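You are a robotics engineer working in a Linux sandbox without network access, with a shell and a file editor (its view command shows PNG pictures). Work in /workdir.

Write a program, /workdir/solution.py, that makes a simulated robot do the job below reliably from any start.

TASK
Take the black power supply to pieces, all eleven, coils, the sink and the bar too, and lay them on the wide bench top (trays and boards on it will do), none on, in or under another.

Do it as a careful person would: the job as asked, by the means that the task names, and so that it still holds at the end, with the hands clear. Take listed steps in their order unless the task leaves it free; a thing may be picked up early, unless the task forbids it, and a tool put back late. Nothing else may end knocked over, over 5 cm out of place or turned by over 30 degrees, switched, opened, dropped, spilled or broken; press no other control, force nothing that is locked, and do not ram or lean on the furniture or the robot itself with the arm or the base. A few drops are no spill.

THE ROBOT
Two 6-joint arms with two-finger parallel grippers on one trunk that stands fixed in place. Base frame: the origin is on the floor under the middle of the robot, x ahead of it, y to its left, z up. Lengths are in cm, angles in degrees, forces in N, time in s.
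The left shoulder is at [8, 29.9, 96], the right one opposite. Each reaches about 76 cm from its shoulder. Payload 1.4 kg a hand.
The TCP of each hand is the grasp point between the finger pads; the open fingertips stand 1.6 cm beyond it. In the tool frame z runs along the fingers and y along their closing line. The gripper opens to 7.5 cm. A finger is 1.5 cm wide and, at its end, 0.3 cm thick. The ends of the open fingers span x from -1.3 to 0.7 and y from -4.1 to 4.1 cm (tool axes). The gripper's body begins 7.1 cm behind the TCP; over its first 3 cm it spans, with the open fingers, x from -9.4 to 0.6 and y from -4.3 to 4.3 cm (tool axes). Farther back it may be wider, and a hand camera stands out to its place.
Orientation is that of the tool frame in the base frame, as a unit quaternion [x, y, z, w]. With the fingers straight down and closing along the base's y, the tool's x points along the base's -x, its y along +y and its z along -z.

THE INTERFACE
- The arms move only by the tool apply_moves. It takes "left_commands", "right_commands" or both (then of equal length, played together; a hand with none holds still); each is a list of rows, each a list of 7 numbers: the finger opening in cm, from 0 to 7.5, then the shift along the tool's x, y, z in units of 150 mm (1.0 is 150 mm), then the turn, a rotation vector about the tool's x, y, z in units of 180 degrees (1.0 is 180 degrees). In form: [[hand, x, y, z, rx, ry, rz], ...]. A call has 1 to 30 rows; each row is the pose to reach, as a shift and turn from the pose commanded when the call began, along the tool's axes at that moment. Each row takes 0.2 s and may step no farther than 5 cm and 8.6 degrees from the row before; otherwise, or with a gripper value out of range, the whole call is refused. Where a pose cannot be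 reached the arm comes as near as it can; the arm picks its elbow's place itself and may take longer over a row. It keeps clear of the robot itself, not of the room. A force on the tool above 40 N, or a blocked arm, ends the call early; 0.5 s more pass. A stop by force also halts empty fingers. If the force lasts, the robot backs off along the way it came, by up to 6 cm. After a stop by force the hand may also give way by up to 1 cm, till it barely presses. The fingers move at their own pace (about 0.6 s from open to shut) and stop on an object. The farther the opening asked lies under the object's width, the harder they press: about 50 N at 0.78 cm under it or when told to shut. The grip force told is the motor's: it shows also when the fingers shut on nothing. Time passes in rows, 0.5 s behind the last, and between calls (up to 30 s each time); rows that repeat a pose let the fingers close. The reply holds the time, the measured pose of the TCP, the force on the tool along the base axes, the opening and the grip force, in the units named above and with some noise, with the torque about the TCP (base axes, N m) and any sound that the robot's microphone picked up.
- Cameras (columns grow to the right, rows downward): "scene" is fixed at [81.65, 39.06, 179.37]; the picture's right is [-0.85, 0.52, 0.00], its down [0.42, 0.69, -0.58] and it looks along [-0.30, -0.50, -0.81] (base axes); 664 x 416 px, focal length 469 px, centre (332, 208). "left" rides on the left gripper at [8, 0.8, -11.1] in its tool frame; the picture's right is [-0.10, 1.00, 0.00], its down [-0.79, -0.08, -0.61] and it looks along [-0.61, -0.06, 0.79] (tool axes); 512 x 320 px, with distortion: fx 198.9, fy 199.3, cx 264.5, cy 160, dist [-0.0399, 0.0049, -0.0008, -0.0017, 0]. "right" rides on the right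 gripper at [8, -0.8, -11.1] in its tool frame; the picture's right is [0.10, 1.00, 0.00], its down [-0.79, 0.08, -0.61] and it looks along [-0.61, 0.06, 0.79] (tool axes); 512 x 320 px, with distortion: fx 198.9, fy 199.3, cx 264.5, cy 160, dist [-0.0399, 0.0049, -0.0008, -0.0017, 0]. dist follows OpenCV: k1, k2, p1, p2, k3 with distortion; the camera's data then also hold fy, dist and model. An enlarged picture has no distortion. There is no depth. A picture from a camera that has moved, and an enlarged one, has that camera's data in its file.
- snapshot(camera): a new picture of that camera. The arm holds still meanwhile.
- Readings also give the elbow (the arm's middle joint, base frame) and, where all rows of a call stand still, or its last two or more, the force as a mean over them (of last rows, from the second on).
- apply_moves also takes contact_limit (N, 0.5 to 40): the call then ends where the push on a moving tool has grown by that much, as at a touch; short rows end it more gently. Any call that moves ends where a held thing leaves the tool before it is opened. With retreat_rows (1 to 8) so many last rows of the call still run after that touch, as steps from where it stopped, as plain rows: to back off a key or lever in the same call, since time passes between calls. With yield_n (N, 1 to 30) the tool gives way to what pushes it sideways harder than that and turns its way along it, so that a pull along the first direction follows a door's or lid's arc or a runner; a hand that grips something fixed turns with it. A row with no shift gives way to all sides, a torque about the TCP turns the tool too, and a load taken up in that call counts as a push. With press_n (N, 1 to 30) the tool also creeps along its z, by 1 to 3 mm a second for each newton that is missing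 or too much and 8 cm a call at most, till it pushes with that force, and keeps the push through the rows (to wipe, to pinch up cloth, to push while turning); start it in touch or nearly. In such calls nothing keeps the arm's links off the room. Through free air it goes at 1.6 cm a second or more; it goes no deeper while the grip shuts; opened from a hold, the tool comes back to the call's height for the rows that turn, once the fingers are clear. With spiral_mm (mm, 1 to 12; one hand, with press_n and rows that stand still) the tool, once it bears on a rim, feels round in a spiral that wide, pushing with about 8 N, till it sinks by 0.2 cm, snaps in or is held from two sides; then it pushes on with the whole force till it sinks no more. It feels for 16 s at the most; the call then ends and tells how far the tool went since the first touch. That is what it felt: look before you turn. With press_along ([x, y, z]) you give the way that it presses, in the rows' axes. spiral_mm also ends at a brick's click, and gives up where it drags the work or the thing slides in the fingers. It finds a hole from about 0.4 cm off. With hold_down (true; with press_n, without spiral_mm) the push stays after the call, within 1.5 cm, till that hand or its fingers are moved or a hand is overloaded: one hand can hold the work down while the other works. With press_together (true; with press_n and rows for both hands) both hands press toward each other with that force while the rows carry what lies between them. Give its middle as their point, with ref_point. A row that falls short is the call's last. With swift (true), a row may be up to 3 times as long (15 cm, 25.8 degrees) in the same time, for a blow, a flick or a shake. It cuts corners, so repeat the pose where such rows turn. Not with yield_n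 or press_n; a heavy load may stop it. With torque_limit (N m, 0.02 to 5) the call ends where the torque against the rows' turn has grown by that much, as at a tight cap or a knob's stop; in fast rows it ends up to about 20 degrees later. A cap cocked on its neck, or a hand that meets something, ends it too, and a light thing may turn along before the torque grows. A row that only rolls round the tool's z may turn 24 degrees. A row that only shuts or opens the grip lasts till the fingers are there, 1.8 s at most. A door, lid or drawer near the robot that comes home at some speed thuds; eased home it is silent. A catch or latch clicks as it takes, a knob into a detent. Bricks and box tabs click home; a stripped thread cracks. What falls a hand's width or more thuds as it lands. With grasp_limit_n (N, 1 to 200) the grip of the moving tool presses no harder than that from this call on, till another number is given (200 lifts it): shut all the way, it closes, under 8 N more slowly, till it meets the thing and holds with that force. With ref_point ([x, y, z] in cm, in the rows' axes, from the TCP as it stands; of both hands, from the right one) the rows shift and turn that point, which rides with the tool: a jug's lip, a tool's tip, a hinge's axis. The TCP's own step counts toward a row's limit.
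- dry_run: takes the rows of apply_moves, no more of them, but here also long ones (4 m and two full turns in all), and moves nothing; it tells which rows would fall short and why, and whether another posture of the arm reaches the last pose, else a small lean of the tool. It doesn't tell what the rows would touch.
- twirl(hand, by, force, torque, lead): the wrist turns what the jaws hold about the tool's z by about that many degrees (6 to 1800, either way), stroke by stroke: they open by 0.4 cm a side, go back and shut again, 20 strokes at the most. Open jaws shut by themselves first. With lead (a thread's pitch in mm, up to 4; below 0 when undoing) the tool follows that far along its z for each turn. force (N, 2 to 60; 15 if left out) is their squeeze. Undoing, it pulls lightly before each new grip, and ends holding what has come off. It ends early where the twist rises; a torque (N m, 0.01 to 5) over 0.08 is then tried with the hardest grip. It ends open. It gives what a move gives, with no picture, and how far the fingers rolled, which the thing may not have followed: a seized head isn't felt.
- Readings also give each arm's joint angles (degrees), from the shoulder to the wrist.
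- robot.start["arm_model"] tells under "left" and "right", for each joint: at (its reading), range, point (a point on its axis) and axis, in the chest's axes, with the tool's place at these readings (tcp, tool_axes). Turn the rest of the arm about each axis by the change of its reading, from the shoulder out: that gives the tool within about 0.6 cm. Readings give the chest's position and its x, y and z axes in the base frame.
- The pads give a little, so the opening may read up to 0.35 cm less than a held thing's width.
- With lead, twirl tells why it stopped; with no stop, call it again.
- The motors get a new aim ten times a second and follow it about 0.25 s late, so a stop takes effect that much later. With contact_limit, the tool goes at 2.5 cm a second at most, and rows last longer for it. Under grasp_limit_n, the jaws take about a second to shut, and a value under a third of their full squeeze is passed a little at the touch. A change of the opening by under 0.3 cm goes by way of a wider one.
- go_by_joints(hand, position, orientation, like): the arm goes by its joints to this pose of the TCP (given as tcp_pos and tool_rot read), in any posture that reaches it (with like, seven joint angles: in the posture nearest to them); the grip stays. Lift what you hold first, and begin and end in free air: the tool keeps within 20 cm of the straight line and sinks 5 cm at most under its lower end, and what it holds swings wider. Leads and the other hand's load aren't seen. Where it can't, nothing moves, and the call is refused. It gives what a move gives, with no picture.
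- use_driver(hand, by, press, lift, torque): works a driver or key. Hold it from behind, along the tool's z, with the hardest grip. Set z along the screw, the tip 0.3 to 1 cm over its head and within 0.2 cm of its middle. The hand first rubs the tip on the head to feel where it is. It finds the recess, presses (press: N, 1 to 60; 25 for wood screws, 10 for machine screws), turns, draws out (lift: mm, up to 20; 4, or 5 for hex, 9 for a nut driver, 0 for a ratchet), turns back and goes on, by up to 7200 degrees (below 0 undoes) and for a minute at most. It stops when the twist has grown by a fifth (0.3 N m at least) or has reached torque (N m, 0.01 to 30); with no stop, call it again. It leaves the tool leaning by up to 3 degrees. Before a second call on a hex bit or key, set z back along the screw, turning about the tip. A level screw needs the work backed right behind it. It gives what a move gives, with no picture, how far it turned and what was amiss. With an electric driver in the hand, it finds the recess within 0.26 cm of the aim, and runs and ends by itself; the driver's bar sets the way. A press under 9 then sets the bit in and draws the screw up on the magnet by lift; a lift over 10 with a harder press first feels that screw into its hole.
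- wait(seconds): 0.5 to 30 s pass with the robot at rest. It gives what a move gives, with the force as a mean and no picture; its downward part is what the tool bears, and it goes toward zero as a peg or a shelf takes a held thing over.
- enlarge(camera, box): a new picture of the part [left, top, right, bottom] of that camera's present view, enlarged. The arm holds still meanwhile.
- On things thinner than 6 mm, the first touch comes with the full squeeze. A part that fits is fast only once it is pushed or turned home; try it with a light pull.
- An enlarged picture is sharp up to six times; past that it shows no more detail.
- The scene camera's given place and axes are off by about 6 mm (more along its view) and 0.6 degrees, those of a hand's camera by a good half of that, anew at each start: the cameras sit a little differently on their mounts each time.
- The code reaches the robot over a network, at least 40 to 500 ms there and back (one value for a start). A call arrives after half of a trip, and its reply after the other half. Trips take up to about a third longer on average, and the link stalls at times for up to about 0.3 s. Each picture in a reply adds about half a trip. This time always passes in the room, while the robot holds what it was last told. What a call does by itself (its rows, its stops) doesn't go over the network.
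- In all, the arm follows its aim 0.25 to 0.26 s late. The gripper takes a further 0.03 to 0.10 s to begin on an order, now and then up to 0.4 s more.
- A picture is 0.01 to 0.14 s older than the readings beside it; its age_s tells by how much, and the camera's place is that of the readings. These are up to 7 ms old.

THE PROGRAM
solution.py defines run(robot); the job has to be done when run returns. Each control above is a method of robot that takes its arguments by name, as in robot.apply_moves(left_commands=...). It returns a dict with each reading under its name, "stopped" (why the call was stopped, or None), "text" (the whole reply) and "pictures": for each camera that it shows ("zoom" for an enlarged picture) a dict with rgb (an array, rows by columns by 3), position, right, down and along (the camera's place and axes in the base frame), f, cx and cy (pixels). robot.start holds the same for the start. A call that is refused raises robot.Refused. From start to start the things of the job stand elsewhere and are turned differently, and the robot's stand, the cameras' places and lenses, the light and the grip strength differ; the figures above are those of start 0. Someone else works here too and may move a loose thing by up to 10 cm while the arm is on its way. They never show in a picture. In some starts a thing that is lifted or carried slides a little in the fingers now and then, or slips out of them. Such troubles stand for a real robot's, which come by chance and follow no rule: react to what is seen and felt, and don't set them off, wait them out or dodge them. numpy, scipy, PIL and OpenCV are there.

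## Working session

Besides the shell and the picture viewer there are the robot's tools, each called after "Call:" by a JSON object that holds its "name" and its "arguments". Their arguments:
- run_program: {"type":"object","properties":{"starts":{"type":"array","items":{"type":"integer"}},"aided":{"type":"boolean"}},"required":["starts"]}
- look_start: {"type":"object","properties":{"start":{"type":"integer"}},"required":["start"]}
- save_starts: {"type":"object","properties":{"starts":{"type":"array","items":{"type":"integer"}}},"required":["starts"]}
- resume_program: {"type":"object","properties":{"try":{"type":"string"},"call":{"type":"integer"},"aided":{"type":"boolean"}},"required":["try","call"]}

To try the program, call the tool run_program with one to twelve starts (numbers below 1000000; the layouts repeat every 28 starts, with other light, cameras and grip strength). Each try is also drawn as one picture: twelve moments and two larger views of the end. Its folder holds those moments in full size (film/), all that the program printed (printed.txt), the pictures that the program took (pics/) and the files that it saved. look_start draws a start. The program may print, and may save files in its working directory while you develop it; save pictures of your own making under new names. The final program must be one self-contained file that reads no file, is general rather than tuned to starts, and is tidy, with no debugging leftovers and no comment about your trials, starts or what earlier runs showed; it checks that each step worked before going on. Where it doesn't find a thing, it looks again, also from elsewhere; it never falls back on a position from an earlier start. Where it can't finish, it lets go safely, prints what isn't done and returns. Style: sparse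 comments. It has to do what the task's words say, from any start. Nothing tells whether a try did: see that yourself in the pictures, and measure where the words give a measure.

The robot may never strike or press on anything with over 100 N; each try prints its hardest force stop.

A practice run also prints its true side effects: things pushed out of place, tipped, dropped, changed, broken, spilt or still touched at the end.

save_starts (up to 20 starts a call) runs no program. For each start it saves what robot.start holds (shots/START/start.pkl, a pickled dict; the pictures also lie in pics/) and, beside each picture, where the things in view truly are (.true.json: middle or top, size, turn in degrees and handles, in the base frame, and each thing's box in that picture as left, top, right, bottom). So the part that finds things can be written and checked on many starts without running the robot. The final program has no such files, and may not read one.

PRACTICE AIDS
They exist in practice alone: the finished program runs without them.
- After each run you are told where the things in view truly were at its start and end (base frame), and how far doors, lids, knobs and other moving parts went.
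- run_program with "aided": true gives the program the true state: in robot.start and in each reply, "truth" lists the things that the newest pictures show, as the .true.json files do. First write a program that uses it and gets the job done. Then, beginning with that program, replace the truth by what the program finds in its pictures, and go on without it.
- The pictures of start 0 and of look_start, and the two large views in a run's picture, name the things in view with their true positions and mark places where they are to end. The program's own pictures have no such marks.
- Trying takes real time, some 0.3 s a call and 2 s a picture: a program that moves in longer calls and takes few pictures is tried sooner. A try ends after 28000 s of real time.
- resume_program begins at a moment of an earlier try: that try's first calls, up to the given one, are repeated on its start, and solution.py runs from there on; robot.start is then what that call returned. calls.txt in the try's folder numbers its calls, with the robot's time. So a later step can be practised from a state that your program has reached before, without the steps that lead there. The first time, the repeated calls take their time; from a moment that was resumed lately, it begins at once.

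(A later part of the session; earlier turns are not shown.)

```bash
cd /workdir && wc -l src/*.py dev/*.py dev/*.sh | tail -80 && cat dev/build.sh && cat src/a_core.py
```

```text
   487 src/a_core.py
   216 src/b_vision.py
    81 src/c_bench.py
   235 src/c_search.py
   789 src/d_job.py
   448 dev/base.py
    21 dev/cal1.py
    38 dev/cal2.py
   115 dev/calrun.py
    30 dev/colours.py
    10 dev/downs.py
     3 dev/drops.py
     5 dev/ed.py
    83 dev/fake.py
     3 dev/fake_extra.py
    39 dev/g1.py
    18 dev/g2.py
    54 dev/hooks.py
    84 dev/hooks2.py
    66 dev/inner.py
    40 dev/kin.py
    14 dev/lay.py
    89 dev/lib0.py
    11 dev/m1.py
    45 dev/m2.py
    18 dev/m3.py
    10 dev/maps.py
    43 dev/mem_test.py
    15 dev/mont.py
    19 dev/odds.py
    13 dev/ov.py
    24 dev/p1.py
   156 dev/search_proto.py
    47 dev/search_test.py
    18 dev/seeks.py
    52 dev/shape.py
    11 dev/show.py
    16 dev/st.py
    10 dev/strays.py
    28 dev/tips.py
     9 dev/tips2.py
     8 dev/truth.py
    13 dev/util.py
     9 dev/v1.py
    91 dev/vis0.py
    39 dev/x1.py
    60 dev/x2.py
    24 dev/x3.py
    34 dev/x4.py
    35 dev/x5.py
    48 dev/x6.py
    20 dev/x7.py
    42 dev/x8.py
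    38 dev/xlib.py
     9 dev/xlook.py
     3 dev/build.sh
     3 dev/rec.sh
     3 dev/seg.sh
     3 dev/tr.sh
  3995 total
#!/bin/bash
# usage: build.sh ["python line"]  (development build)
cd /workdir; cat src/*.py dev/hooks2.py > solution.py; echo "$1" >> solution.py; python3 -c "import solution"
"""Takes the black power supply to pieces and lays the pieces apart on the bench."""
import itertools

import cv2
import numpy as np
from scipy.ndimage import gaussian_filter, map_coordinates
from scipy.spatial.transform import Rotation

BENCH_Z = 76.0
UP = np.array([0.0, 0.0, 1.0])
JOINTS = [0, 1, 3, 4, 5, 6]
LIMITS = np.array([[-148, 173], [-88, 118], [2, 175], [-88, 88], [2, 178], [-118, 118]], float)
UPPER_ARM, FOREARM, WRIST_LINK, ELBOW_BEND = 26.4, 25.223, 7.4, 13.76
WRIST = np.array([-4.4, 0.0, -16.63])
STIFFNESS = np.array([80.0, 80, 80, 40, 15, 10])
FLIP = np.diag([-1.0, 1.0, -1.0])
TIP = np.array([0.0, 0.0, 1.65])
PAD = np.array([0.0, 0.0, 1.0])
FREE_AIR = 88.3


class Trouble(Exception):
    pass


def rot(axis, deg):
    a = np.radians(np.asarray(deg, float))
    i, j = (axis + 1) % 3, (axis + 2) % 3
    m = np.zeros(a.shape + (3, 3))
    m[..., axis, axis] = 1
    m[..., i, i] = m[..., j, j] = np.cos(a)
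    m[..., j, i] = np.sin(a)
    m[..., i, j] = -np.sin(a)
    return m


def rz(deg):
    return rot(2, deg)


def from_rv(deg):
    return Rotation.from_rotvec(deg, degrees=True).as_matrix()


def to_rv(m):
    return Rotation.from_matrix(m).as_rotvec(degrees=True)


def mv(m, v):
    return np.einsum("...ij,...j->...i", m, v)


def tr(m):
    return np.swapaxes(m, -1, -2)


def wrap(deg):
    return (deg + 180) % 360 - 180


def norm(v):
    return np.linalg.norm(v, axis=-1)


def unit(v):
    return v / (norm(v)[..., None] + 1e-9)


def lattice(*spans):
    axes = [np.linspace(a, b, n) for a, b, n in spans]
    return np.stack(np.meshgrid(*axes), -1).reshape(-1, len(axes))


def corners(box):
    return lattice(*[(a, b, 2) for a, b in np.reshape(box, (3, 2))])


def box_axes(box):
    """The edge directions and lengths of a box given by its corners."""
    edges = box[[2, 4, 1]] - box[0]
    return edges / norm(edges)[:, None], norm(edges)


def levelling(box):
    """The least turn that brings a face of the box level."""
    axes = box_axes(box)[0]
    normal = axes[np.argmax(np.abs(axes[:, 2]))]
    pivot = np.cross(normal * np.sign(normal[2]), UP)
    return from_rv(unit(pivot) * np.degrees(np.arcsin(norm(pivot))))


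def upright(box):
    """The box as it stands once it has settled on the bench."""
    turn = levelling(box)
    level = (box - box.mean(0)) @ turn.T
    foot = box.mean(0) - level[:, 2].max() * turn[2]
    return level + [foot[0], foot[1], BENCH_Z + level[:, 2].max()]


def box_distance(points, boxes):
    """How far each point lies outside the nearest box (below 0: inside)."""
    least = np.full(points.shape[:-1], 99.0)
    for box in boxes:
        axes, size = box_axes(box)
        d = np.abs((points - box.mean(0)) @ axes.T) - size / 2
        least = np.minimum(least, norm(np.maximum(d, 0)) + np.minimum(d.max(-1), 0))
    return least


def clearance(points, boxes):
    return min(points[..., 2].min() - BENCH_Z, box_distance(points, boxes).min())


def hand(yaw, lean=0.0, roll=0.0):
    """Fingers down, camera behind them; lean swings the tips ahead."""
    return rz(yaw) @ rot(1, -np.asarray(lean, float)) @ FLIP @ rz(roll)


def hand_points(opening, step=1.3):
    """Points on the fingers, the gripper's body and the camera, in the tool's frame."""
    points = []
    for h in np.arange(0, 6.6, step / 1.6):
        back = np.interp(h, (0, 5, 6.5), (-0.7, -4.9, -9.4))
        thick = np.interp(h, (0, 2.8, 6.9), (0.3, 0.75, 2.1))
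        for x in np.linspace(back, 0.6, 2 + int(-back / step / 1.5)):
            points += [(x, s * (opening / 2 + t), TIP[2] - h) for s in (-1, 1) for t in (0, thick)]
    return np.vstack([points, lattice((-9.4, 0.6, 6), (-4.3, 4.3, 5), (-7.1, -7.1, 1)),
                      lattice((6.8, 10.3, 3), (-2.1, 2.1, 3), (-13.8, -10, 2))])


OPEN_HAND = hand_points(7.5, 4)


def lowest(p, R):
    return p[..., 2] + (R[..., 2, :] @ OPEN_HAND.T).min(-1)


def forward(q, sign):
    turn = rz(-sign * q[..., 0])
    a = np.radians(np.stack([q[..., 1], q[..., 1] + q[..., 2] - ELBOW_BEND, q[..., 1:4].sum(-1)], -1))
    links = np.array([UPPER_ARM, FOREARM, WRIST_LINK])
    wrist = turn[..., 0] * (2 + np.sin(a) @ links)[..., None] + UP * (np.cos(a) @ links)[..., None]
    R = (turn @ rot(1, q[..., 1:4].sum(-1) - 180) @ rot(0, sign * (q[..., 4] - 90))
         @ rz(sign * q[..., 5]) @ FLIP)
    return wrist + [6, 30 * sign, 96] - R @ WRIST, R


def inverse(p, R, sign):
    """Joint angles, and how many degrees they keep from their limits (below 0: out of reach)."""
    w = p + R @ WRIST - [6, 30 * sign, 96]
    azimuth = np.degrees(np.arctan2(w[..., 1], w[..., 0]))
    m = rz(-azimuth) @ R @ FLIP
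    pitch = np.degrees(np.arctan2(m[..., 0, 2], m[..., 2, 2]))
    tilt = np.degrees(np.arcsin(np.clip(-m[..., 1, 2], -1, 1)))
    roll = np.degrees(np.arctan2(m[..., 1, 0], m[..., 1, 1]))
    r = norm(w[..., :2]) - 2 + WRIST_LINK * np.sin(np.radians(pitch))
    h = w[..., 2] + WRIST_LINK * np.cos(np.radians(pitch))
    cos = (r * r + h * h - UPPER_ARM ** 2 - FOREARM ** 2) / (2 * UPPER_ARM * FOREARM)
    bend = np.arccos(np.clip(cos, -1, 1))
    q1 = np.degrees(np.arctan2(r, h) - np.arctan2(FOREARM * np.sin(bend), UPPER_ARM + FOREARM * np.cos(bend)))
    q2 = np.degrees(bend) + ELBOW_BEND
    q = np.stack([-sign * azimuth, q1, q2, pitch + 180 - q1 - q2, 90 + sign * tilt, sign * roll], -1)
    margin = np.minimum(q - LIMITS[:, 0], LIMITS[:, 1] - q).min(-1)
    return q, np.minimum(margin, np.where(cos < 1, np.degrees(bend), 100 * (1 - cos)) - 22)


def braced(p, R, sign, force, most_give=6.2):
    """The pose to command so that the soft arm, held at p, R, pushes with this force."""
    q = inverse(p, R, sign)[0]
    p0, R0 = forward(q, sign)
    levers = (forward(q + 0.1 * np.eye(6), sign)[0] - p0) / np.radians(0.1) / 100
    give = np.degrees(levers @ force / STIFFNESS)
    p1, R1 = forward(q + give / max(1, np.abs(give).max() / most_give), sign)
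    return p + p1 - p0, R1 @ R0.T @ R


class Camera:
    """A picture and the pose it was taken from: x_camera = R (x - c)."""

    def __init__(self, pic, R=None, c=None):
        self.pic = pic
        self.f = pic["f"]
        self.centre = np.array([pic["cx"], pic["cy"]]) - 0.5
        if R is None:
            u, _, v = np.linalg.svd(np.array([pic["right"], pic["down"], pic["along"]]))
            R, c = u @ v, np.array(pic["position"], float)
        self.R, self.c = R, c

    def project(self, x):
        v = (np.asarray(x) - self.c) @ self.R.T
        return self.f * v[..., :2] / np.maximum(v[..., 2:], 0.5) + self.centre

    def ray(self, u):
        d = (np.asarray(u, float) - self.centre) / self.f
        return np.concatenate([d, np.ones(d.shape[:-1] + (1,))], -1) @ self.R

    def hit(self, u, z):
        d = self.ray(u)
        return self.c + d * (z - self.c[2]) / d[..., 2:]

    def into(self, R, t):
        return Camera(self.pic, self.R @ R, R.T @ (self.c - t))

    def inside(self, u, border=0):
        h, w = self.pic["rgb"].shape[:2]
        return ((u >= border) & (u <= [w - 1 - border, h - 1 - border])).all(-1)

    def flatten(self, image, z, x0, y0, nx, ny, step):
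        """The image as it lies on the level plane z; columns run along x, rows along y."""
        x, y = np.meshgrid(x0 + step * np.arange(nx), y0 + step * np.arange(ny))
        u = self.project(np.dstack([x, y, np.full_like(x, z)])).astype(np.float32)
        return cv2.remap(image, u[..., 0], u[..., 1], cv2.INTER_LINEAR), self.inside(u)


# Errors of one arm: joint zeros, shift and turn of its base, turn of its camera,
# and a shift and turn that hold only near the present posture.
ARM_SPREAD = np.array([1.2, 1.2, 1.2, 3.5, 2.0, 2.0] + [1.2] * 3 + [0.6] * 3 + [0.4] * 3
                      + [0.1] * 3 + [0.2] * 3)
FINGER_TIP = np.array([0.55, 0.0, 1.68])


class Filter:
    """Kalman filter over both arms' errors and the supply's x, y and yaw."""

    def __init__(self):
        self.x = np.zeros(45)
        self.P = np.diag(np.r_[ARM_SPREAD, ARM_SPREAD, 3, 3, 10] ** 2)

    @property
    def supply(self):
        return rz(self.x[44]), np.array([self.x[42], self.x[43], BENCH_Z])

    def loosen_supply(self, cm, deg):
        self.P[42:, 42:] += np.diag([cm, cm, deg]) ** 2

    def forget_local(self, arm, travel):
        k = np.arange(15, 21) + arm.first
        keep = np.exp(-travel / 15)
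        self.x[k] *= keep
        self.P[k] *= keep
        self.P[:, k] *= keep
        self.P[k, k] += (1 - keep ** 2) * ARM_SPREAD[15:] ** 2

    def predict(self, arm, pic, x=None):
        """The camera in the supply's frame, and its Jacobian (shift in cm, turn in degrees)."""
        xs = (self.x if x is None else x) + np.vstack([np.zeros(45), 0.01 * np.eye(45)])
        R, c = arm.camera_pose(pic, xs[:, arm.first:arm.first + 21])
        turn = rz(xs[:, 44])
        c = mv(tr(turn), c - np.c_[xs[:, 42:44], np.full(46, BENCH_Z)])
        R = R @ turn
        return Camera(pic, R[0], c[0]), np.c_[c[1:] - c[0], to_rv(tr(R[1:]) @ R[0])].T / 0.01

    def surprise(self, arm, seen, noise):
        cam, J = self.predict(arm, seen.pic)
        e = np.r_[seen.c - cam.c, to_rv(seen.R.T @ cam.R)]
        return e @ np.linalg.solve(J @ self.P @ J.T + noise, e)

    def update(self, arm, seen, noise):
        x = self.x
        for _ in range(3):
            cam, J = self.predict(arm, seen.pic, x)
            e = np.r_[seen.c - cam.c, to_rv(seen.R.T @ cam.R)] + J @ (x - self.x)
            gain = self.P @ J.T @ np.linalg.inv(J @ self.P @ J.T + noise)
            x = self.x + gain @ e
        self.x = x
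        self.P = self.P - gain @ J @ self.P
        self.P = (self.P + self.P.T) / 2


class Arm:
    """One arm, moved in true bench coordinates through the filter's model of its errors."""

    def __init__(self, robot, name, belief):
        self.robot, self.name, self.belief = robot, name, belief
        self.sign = s = 1 if name == "left" else -1
        self.first = 0 if s > 0 else 21
        self.reply = robot.start
        self.cmd = self.read()
        self.opening = 7.5
        self.adrift = False
        self.load = self.other = None
        self.cam_at = np.array([8.04, 0.78 * s, -11.07])
        u, _, v = np.linalg.svd([[-0.0972 * s, 0.9953, 0], [-0.787, -0.077 * s, -0.612],
                                 [-0.6091, -0.0593 * s, 0.7909]])
        self.cam_axes = u @ v
        self.tip_seen = self.cam_axes @ (FINGER_TIP - self.cam_at)

    def get(self, key):
        return np.array(self.reply[self.name + "_" + key], float)

    def read(self):
        return self.get("tcp_pos"), Rotation.from_quat(self.get("tool_rot")).as_matrix()

    @property
    def errors(self):
        return self.belief.x[self.first:self.first + 21]

    @property
    def width(self):
        return float(self.get("grip_width"))

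    def true(self, p, R, e=None):
        e = self.errors if e is None else e
        q = inverse(p, R, self.sign)[0]
        p0, R0 = forward(q, self.sign)
        p1, R1 = forward(q + e[..., :6], self.sign)
        base, turn = np.array([6, 30 * self.sign, 96]), from_rv(e[..., 9:12])
        p = mv(turn, p1 + p - p0 - base) + base + e[..., 6:9] + e[..., 15:18]
        return p, from_rv(e[..., 18:21]) @ turn @ R1 @ tr(R0) @ R

    def to_read(self, p, R):
        rp, rR = p, R
        for _ in range(4):
            tp, tR = self.true(rp, rR)
            rp, rR = rp + p - tp, from_rv(to_rv(R @ tr(tR) @ rR))
        return rp, rR

    def pose(self):
        return self.true(*self.read())

    def aim(self):
        return self.true(*self.cmd)

    def margin(self, p, R):
        return inverse(*self.to_read(p, R), self.sign)[1]

    def mounted(self, p, R, e=None):
        e = self.errors if e is None else e
        axes = self.cam_axes @ from_rv(e[..., 12:15])
        return axes @ tr(R), p + mv(R, FINGER_TIP - mv(tr(axes), self.tip_seen))

    def tool_in(self, pic, e=None):
        cam = Camera(pic)
        R = cam.R.T @ self.cam_axes
        return self.true(cam.c - R @ self.cam_at, R, e)

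    def camera_pose(self, pic, e=None):
        return self.mounted(*self.tool_in(pic, e), e)

    def pixels(self, points, p, R):
        """Where points would lie in the whole picture, were the hand at p, R."""
        axes, c = self.mounted(p, R)
        v = (points - c[..., None, :]) @ tr(axes)
        return 199 * v[..., :2] / np.maximum(v[..., 2:], 0.5) + [264.5, 160]

    def enlarge(self, box):
        box = [int(round(v)) for v in box]
        return self.robot.enlarge(camera=self.name, box=box)["pictures"]["zoom"]

    def photo(self, points, border=8):
        u = np.clip(self.pixels(np.asarray(points, float), *self.pose()), 0, [512, 320])
        low, high = u.min(0) - border, u.max(0) + border
        half = np.clip(((high - low) / [3.2, 2]).max(), 27, 160) * np.array([1.6, 1])
        middle = np.clip((low + high) / 2, half, [512, 320] - half)
        pic = self.enlarge(np.r_[middle - half, middle + half])
        return Camera(pic, *self.camera_pose(pic))

    def bearing(self, p):
        return np.degrees(np.arctan2(p[..., 1] - 30 * self.sign, p[..., 0] - 6))

    def leaned(self, p, R):
        """R, leaned away from the shoulder as far as it takes to reach p."""
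        axis = -rz(self.bearing(p))[:, 1]
        options = from_rv(np.arange(0, 41, 2)[:, None] * axis) @ R
        margins = self.margin(np.tile(p, (len(options), 1)), options)
        return options[np.argmax(margins >= min(3, margins.max()))]

    def viewpoint(self, target, distance, swing=0, tilt=10):
        """A pose that shows the target clear of the fingers, from as steeply above as can be reached."""
        tilts, turn = np.arange(tilt, 71, 3), self.bearing(target) + swing
        R = hand(turn, tilts - 16)
        p = target + distance * (rz(turn) @ rot(1, -tilts))[..., 2] - R @ self.cam_at
        p[:, 2] += np.maximum(FREE_AIR + 1 - lowest(p, R), 0)
        margins = self.margin(p, R)
        if margins.max() < 8 and abs(swing) > 10:
            return self.viewpoint(target, distance, swing * 0.75, tilt)
        best = np.argmax(margins >= min(8, margins.max()))
        return p[best], R[best]

    def play(self, ps, Rs, opening=None, **options):
        """Runs poses given as readings; returns why it stopped early, or None."""
        q, margin = inverse(ps, Rs, self.sign)
        if margin.min() < min(-14, inverse(*self.cmd, self.sign)[1] - 1):
            raise Trouble(f"the {self.name} arm cannot reach there")
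        (p0, R0), (p1, R1) = forward(q, self.sign), forward(np.clip(q, *(LIMITS + [0.7, -0.7]).T), self.sign)
        ps, Rs = ps + p1 - p0, R1 @ tr(R0) @ Rs
        if opening is not None:
            self.opening = float(np.clip(opening, 0, 7.5))
        for i in range(0, len(ps), 30):
            p0, R0 = self.cmd
            p, R = ps[i:i + 30], Rs[i:i + 30]
            rows = np.c_[np.full(len(p), self.opening), (p - p0) @ R0 / 15, to_rv(R0.T @ R) / 180]
            self.reply = self.robot.apply_moves(**{self.name + "_commands": rows.tolist()}, **options)
            self.cmd = p[-1], R[-1]
            self.belief.forget_local(self, norm(p[-1] - p0) + norm(to_rv(R0.T @ R[-1])) / 5)
            stop = self.reply["stopped"]
            if "row's line" in self.reply["text"]:
                line = np.linspace(np.vstack([p0, p[:-1]]), p, 10).reshape(-1, 3)
                k = np.argmin(norm(line - self.read()[0]))
                self.cmd, self.adrift = (line[k], R[k % len(p)]), True
            elif stop or "out of reach" in self.reply["text"] and norm(self.read()[0] - p[-1]) > 3:
                self.cmd, self.adrift = self.read(), True
                stop = stop or "out of reach"
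            elif "out of reach" in self.reply["text"]:
                self.adrift = True
            if stop:
                if self.other.name + " hand" in stop:
                    self.other.reply, self.other.adrift = self.reply, True
                    self.other.cmd = self.other.read()
                return stop
        return None

    def move(self, way, opening=None, step=2.5, turn=8.0, hold=0, **options):
        """Straight lines through the true poses in way; a third item sets that leg's step."""
        p0, R0 = self.cmd
        ps, Rs = [], []
        for leg in way:
            p, R = self.to_read(np.asarray(leg[0], float), leg[1])
            rv = to_rv(R0.T @ R)
            n = int(max(norm(p - p0) / (leg[2] if len(leg) > 2 else step), norm(rv) / turn)) + 1
            t = np.arange(1, n + 1)[:, None] / n
            ps += list(p0 + t * (p - p0))
            Rs += list(R0 @ from_rv(t * rv))
            p0, R0 = p, R
        return self.play(np.array(ps + [p0] * hold), np.array(Rs + [R0] * hold), opening, **options)

    def shift(self, by, **options):
        p, R = self.aim()
        return self.move([(p + by, R)], **options)

    def approach(self, p, R, **options):
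        """Moves so that the hand itself, with its present sag, ends at p, R."""
        (at, S), (aim, T) = self.pose(), self.aim()
        return self.move([(p + aim - at, T @ S.T @ R)], **options)

    def rise(self):
        p, R = self.aim()
        lacking = FREE_AIR - lowest(p, R)
        if lacking > 0.4:
            top = p + lacking * UP
            self.move([(p + min(lacking, 5) * UP, self.leaned(p + min(lacking, 5) * UP, R), 1.5),
                       (top, self.leaned(top, R))])

    def travel(self, p, R, opening=None):
        """The empty hand goes by the joints, above all that stands on the bench."""
        self.rise()
        start = inverse(*self.cmd, self.sign)[0]
        end, margin = inverse(*self.to_read(np.asarray(p, float), R), self.sign)
        if margin < -2:
            raise Trouble(f"the {self.name} arm cannot reach there")
        q = np.linspace(start, end, 200)
        ps, Rs = forward(q, self.sign)
        low = lowest(ps, Rs)
        sag = np.maximum(min(low[0], low[-1]) - low, 0)
        q[:, 1] -= np.degrees(sag / norm(ps[:, :2] - [6, 30 * self.sign]))
        ps, Rs = forward(q, self.sign)
        steps = np.maximum(norm(np.diff(ps, axis=0)) / 4.5, norm(to_rv(tr(Rs[:-1]) @ Rs[1:])) / 14)
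        length = np.r_[0, np.cumsum(steps + 1e-6)]
        t = np.linspace(0, 1, int(length[-1] * 1.1) + 3)[1:]
        rows = np.minimum(np.searchsorted(length, length[-1] * (t - np.sin(2 * np.pi * t) / 14)), 199)
        if self.play(ps[rows], Rs[rows], opening, swift=True):
            raise Trouble(f"the {self.name} arm was stopped on its way")
        if self.adrift:
            self.reply = self.robot.go_by_joints(hand=self.name, position=self.cmd[0].tolist(),
                                                 orientation=Rotation.from_matrix(self.cmd[1]).as_quat().tolist(),
                                                 like=self.get("joint angles").tolist())
            self.adrift = False

    def grip(self, opening, rows=1, **options):
        return self.play(np.array([self.cmd[0]] * rows), np.array([self.cmd[1]] * rows), opening, **options)

    def settle(self, p, R, within=0.1, tries=2):
        """Works off what friction and sag leave between the hand and p, R."""
        goal = self.to_read(np.asarray(p, float), R)
        for _ in range(tries):
            at = self.read()
            miss, twist = goal[0] - at[0], to_rv(goal[1] @ at[1].T)
            if norm(miss) < within and norm(twist) < 1:
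                break
            miss, twist = miss / max(1, norm(miss) / 1.5), twist / max(1, norm(twist) / 5)
            if self.play((self.cmd[0] + miss)[None], (from_rv(twist) @ self.cmd[1])[None]):
                break
        return norm(goal[0] - self.read()[0])

    def lag(self):
        """How far the hand hangs under its command."""
        return self.cmd[0][2] - self.read()[0][2]
```

```bash
cd /workdir && cat src/b_vision.py
```

```text
def brightness(pic):
    return cv2.GaussianBlur(np.sqrt(pic["rgb"].astype(np.float32).mean(2) / 255), (0, 0), 0.6)


def outline(x0, x1, y0, y1, z, sign=0):
    c = np.array([(x0, y0, z), (x1, y0, z), (x1, y1, z), (x0, y1, z)], float)
    return [(c[i], c[(i + 1) % 4], sign) for i in range(4)]


def dots(edges, step=0.25):
    """Points along edges, with their direction and the sign of the step in brightness."""
    points, along, signs = [], [], []
    for a, b, sign in edges:
        a, b = np.array(a, float), np.array(b, float)
        n = max(2, int(norm(b - a) / step))
        points += list(a + (np.arange(n)[:, None] + 0.5) / n * (b - a))
        along += [unit(b - a)] * n
        signs += [sign] * n
    return np.array(points), np.array(along), np.array(signs)


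def seek_edges(cam, image, model, reach, least=0.035):
    points, along, signs = model
    u = cam.project(points)
    d = unit(cam.project(points + 0.05 * along) - u)
    n = np.c_[-d[:, 1], d[:, 0]]
    s = np.arange(-reach - 1, reach + 1.01, 0.5)
    line = u[:, None] + s[:, None] * n[:, None]
    profile = sum(map_coordinates(image, np.moveaxis(line + k * d[:, None], 2, 0)[::-1], order=1, mode="nearest")
                  for k in (-1, 0, 1)) / 3
    slope, s = profile[:, 2:] - profile[:, :-2], s[1:-1]
    slope = np.where(signs[:, None] == 0, np.abs(slope), slope * signs[:, None])
    j = np.clip(np.argmax(slope * np.exp(-0.3 * (s / reach) ** 2), 1), 1, len(s) - 2)
    a, b, c = (slope[np.arange(len(j)), j + k] for k in (-1, 0, 1))
    off = s[j] + 0.5 * np.clip(0.5 * (a - c) / np.minimum(a - 2 * b + c, -1e-6), -1, 1)
    return u + off[:, None] * n, n, (b > least) & cam.inside(u, 2)


def fit_edges(cam, image, model, spread, reaches=(12, 6, 3, 2, 2), least=0.035):
    """Moves the camera till the model's edges meet the picture's; gives the fit's information too."""
    points, start, prior = model[0], cam, np.linalg.inv(spread)
    for reach in reaches:
        found, n, ok = seek_edges(cam, image, model, reach, least)
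        scale = max(0.4, reach / 4)
        for _ in range(5):
            v = (points - cam.c) @ cam.R.T
            miss = ((cam.project(points) - found) * n).sum(1)
            a = np.c_[n, -(n * v[:, :2]).sum(1) / v[:, 2]] * cam.f / v[:, 2:] @ cam.R
            J = np.c_[-a, np.radians(np.cross(a, points - cam.c))]
            w = ok / (1 + (miss / scale) ** 2) ** 2 / (2 * scale) ** 2
            info = J.T @ (J * w[:, None])
            e = np.r_[cam.c - start.c, to_rv(cam.R.T @ start.R)]
            d = -np.linalg.solve(info + prior, J.T @ (w * miss) + prior @ e)
            cam = Camera(cam.pic, cam.R @ from_rv(d[3:]).T, cam.c + d[:3])
    miss = ((cam.project(points) - found) * n).sum(1)
    return cam, ok & (np.abs(miss) < 0.9), info


# The supply's own frame: origin under its middle, the fan's wall toward -y.
HOOD_TOP = 8.4
RATING = (-6.7, -2.08, -5.5, -1.28)
SCRAP = (2.16, 6.22, 3.29, 4.74)
LABELS = outline(*RATING, HOOD_TOP, -1) + outline(*SCRAP, HOOD_TOP, -1)
LABEL_EDGES, HOOD_EDGES = dots(LABELS), dots(LABELS + outline(-7.5, 7.5, -7, 7, HOOD_TOP, 1))
HOOD = (-7.5, 7.5, -7, 7, 0.3, 10.6)
SHELL = (-7.5, 7.5, -7, 7, 0, HOOD_TOP)
SCREWS = {"near screw": (5.0, -6.2), "far screw": (-5.0, 6.2)}
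CHASSIS = [(-7.25, 7.25, -7, 7, 0, 0.2), (-7.25, 7.25, 6.8, 7, 0, 8.25), (1.1, 7.25, -7, -6.8, 0, 8.25),
           (-7.25, 1.1, -7, -6.8, 0, 1), (4.2, 5.8, -6.8, -5.6, 8.05, 8.25), (-5.8, -4.2, 5.6, 6.8, 8.05, 8.25)]
PIECES = {
    "fan": [(-6.9, 0.9, -6.65, -4.35, 0.2, 8.15)],
    "bar": [(2.35, 6.25, -4.7, -2.5, 5.1, 6.5)],
    "sink": [(3.6, 4.8, -0.6, 4.6, 1, 5.8)],
    "coils": [(1.85, 4.25, -5.4, -1.8, 1.4, 5.1), (4.35, 6.75, -5.4, -1.8, 1.4, 5.1)],
    "core": [(2.35, 6.25, -4.7, -2.5, 0.2, 1.4), (2.4, 3.6, -4.7, -2.5, 1.4, 5.1), (5, 6.2, -4.7, -2.5, 1.4, 5.1)],
    "board": [(-6.8, 6.8, -1.4, 5.4, 0.84, 1), (-1.7, 1.7, 1.4, 2.6, 1, 4.1), (-1.3, 1.3, 0.4, 3.6, 1.4, 3.7)],
}
CAPS = [(-5.1, 0.6), (-5.1, 3.4)]


def bounds(boxes):
    b = np.reshape(boxes, (-1, 3, 2))
    return np.c_[b[..., 0].min(0), b[..., 1].max(0)].ravel()


def silhouette(box, c):
    b, edges = np.reshape(box, (3, 2)), []
    facing = np.c_[c < b[:, 0], c > b[:, 1]]
    for k, s, t in np.ndindex(3, 2, 2):
        i, j = (k + 1) % 3, (k + 2) % 3
        if facing[i, s] != facing[j, t]:
            e = np.zeros((2, 3))
            e[:, k], e[:, i], e[:, j] = b[k], b[i, s], b[j, t]
            edges.append((e[0], e[1], 0))
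    return edges


def hidden(points, c, boxes):
    b = np.reshape(boxes, (-1, 1, 3, 2)) + [0.03, -0.03]
    t = (b - points[:, :, None]) / (c - points + 1e-9)[:, :, None]
    return (np.maximum(t.min(-1).max(-1), 0) < t.max(-1).min(-1)).any(0)


def ring(x, y, z, r):
    a = np.linspace(0, 2 * np.pi, 15)
    p = np.c_[x + r * np.cos(a), y + r * np.sin(a), np.full(15, z)]
    return [(p[i], p[i + 1], 0) for i in range(14)]


class Shape:
    """Boxes whose outlines show, further lines on them, and boxes that only hide."""

    def __init__(self, boxes, lines=(), screens=()):
        self.boxes, self.lines, self.screens = list(boxes), list(lines), list(screens)

    def edges(self, c, step=0.25):
        model = dots(sum((silhouette(b, c) for b in self.boxes), self.lines), step)
        shown = ~hidden(model[0], c, self.boxes + self.screens)
        return tuple(v[shown] for v in model)


def open_supply(names):
    shape = Shape(CHASSIS + [b for n in names for b in PIECES[n]])
    if "board" in names:
        shape.lines = [e for x, y in CAPS for e in ring(x, y, 4.4, 0.75)]
        shape.screens = [(x - 0.9, x + 0.9, y - 0.9, y + 0.9, 1, 4.35) for x, y in CAPS]
    return shape


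def edge_maps(pic, spread):
    """Strength of the picture's edges in eight directions, spread by so many pixels."""
    rgb = cv2.GaussianBlur(np.sqrt(pic["rgb"].astype(np.float32) / 255), (0, 0), 1.0)
    gx, gy = cv2.Sobel(rgb, -1, 1, 0) / 8, cv2.Sobel(rgb, -1, 0, 1) / 8
    channel = np.argmax(gx ** 2 + gy ** 2, 2)[..., None]
    gx, gy = (np.take_along_axis(g, channel, 2)[..., 0] for g in (gx, gy))
    strength, angle = np.clip((np.hypot(gx, gy) - 0.008) / 0.02, 0, 1), np.arctan2(gy, gx)
    n, maps = 2 * int(max(spread, 1)) + 1, []
    for a in np.arange(8) * np.pi / 8:
        e = (strength * np.clip(np.cos(2 * (angle - a)) * 4 - 3, 0, 1)).astype(np.float32)
        maps.append(cv2.blur(cv2.dilate(cv2.blur(e, (3, 3)), np.ones((n, n))), (n, n)))
    return np.array(maps) - 0.5 * np.mean(maps, 0)


def match_shape(cam, shape, reach, turns, step):
    """Slides and turns the shape on its level till it fits best; gives the camera in its frame."""
    maps = edge_maps(cam.pic, step * cam.f / norm(cam.c - 4 * UP) / 2)
    span = (-reach, reach, 2 * int(reach / step) + 1)
    shifts, best = lattice(span, span, (0, 0, 1)), (-1, cam)
    for turn in turns:
        c = cam.into(rz(turn), np.zeros(3))
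        points, along, _ = shape.edges(c.c, 0.8)
        d = c.project(points + 0.05 * along) - c.project(points)
        direction = np.round(np.arctan2(d[:, 1], d[:, 0]) / np.pi * 8 + 4).astype(int) % 8
        v = ((points - c.c) @ c.R.T).astype(np.float32) + (shifts @ c.R.T).astype(np.float32)[:, None]
        u = c.f * v[..., :2] / np.maximum(v[..., 2:], 0.5) + c.centre
        seen = c.inside(u)
        u = np.where(seen[..., None], u + 0.5, 0).astype(np.int32)
        scores = np.where(seen, maps[direction, u[..., 1], u[..., 0]], 0.1).mean(1)
        if scores.max() > best[0]:
            best = scores.max(), c.into(np.eye(3), shifts[scores.argmax()])
    return best


def match_hood(cam, image, reach, turns, step=0.15):
    n, m = int(6.8 / step), int(reach / step)
    x, y = np.meshgrid(*[np.arange(-n, n + 1) * step] * 2)
    pattern = np.zeros(x.shape, np.float32)
    for x0, x1, y0, y1 in (RATING, SCRAP):
        pattern[(x > x0) & (x < x1) & (y > y0) & (y < y1)] = 1
    best = (-1, cam)
    for turn in turns:
        turned = cam.into(rz(turn), np.zeros(3))
        flat, seen = turned.flatten(image, HOOD_TOP, *[-(n + m) * step] * 2, *[2 * (n + m) + 1] * 2, step)
        flat[~seen] = 0.4
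        _, score, _, at = cv2.minMaxLoc(cv2.matchTemplate(flat, pattern, cv2.TM_CCOEFF_NORMED))
        if score > best[0]:
            best = score, turned.into(np.eye(3), np.r_[(np.array(at) - m) * step, 0])
    return best


def fit_hood(cam, image, spread):
    cam = fit_edges(cam, image, LABEL_EDGES, spread, (12, 8, 5, 3))[0]
    return fit_edges(cam, image, HOOD_EDGES, spread, (6, 3, 2, 2))


def find_tip(cam, image, guess):
    """Pixel of a dark fingertip against the bare bench, or None."""
    x0, y0 = (cam.project(guess) - [30, 26]).astype(int)
    part = cv2.resize(image[y0:y0 + 70, x0:x0 + 60], None, fx=4, fy=4, interpolation=cv2.INTER_CUBIC)
    dark, light = np.percentile(part, [5, 70])
    _, labels = cv2.connectedComponents((part < (dark + light) / 2).astype(np.uint8))
    if light - dark < 0.15 or not labels[-1].any():
        return None
    finger = labels == np.bincount(labels[-1][labels[-1] > 0]).argmax()
    widths = finger.sum(1)
    top = np.argmax(widths >= 12)
    if not 8 < top < 200 or widths[top + 20] > 70 or widths[top + 60] > 130:
        return None
    return np.array([x0 + (np.nonzero(finger[top + 6:top + 14])[1].mean() + 0.5) / 4, y0 + top / 4]) - 0.5


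def measure_tips(arm, pic):
    """The point midway between the open fingertips, in the camera's axes."""
    cam, image = Camera(pic, arm.cam_axes, arm.cam_at), brightness(pic)
    half = np.array([0, arm.width / 2 + 0.17, 0])
    tips = [find_tip(cam, image, FINGER_TIP + s * half) for s in (-1, 1)]
    if tips[0] is None or tips[1] is None:
        return None
    a, b = cam.ray(tips)
    reach, left_over = np.linalg.lstsq(np.c_[-a, b], 2 * half, rcond=None)[:2]
    middle = (reach[0] * a + reach[1] * b) / 2
    if left_over[0] > 0.25 ** 2 or norm(middle + cam.c - FINGER_TIP) > 1.5:
        return None
    return arm.cam_axes @ middle
```

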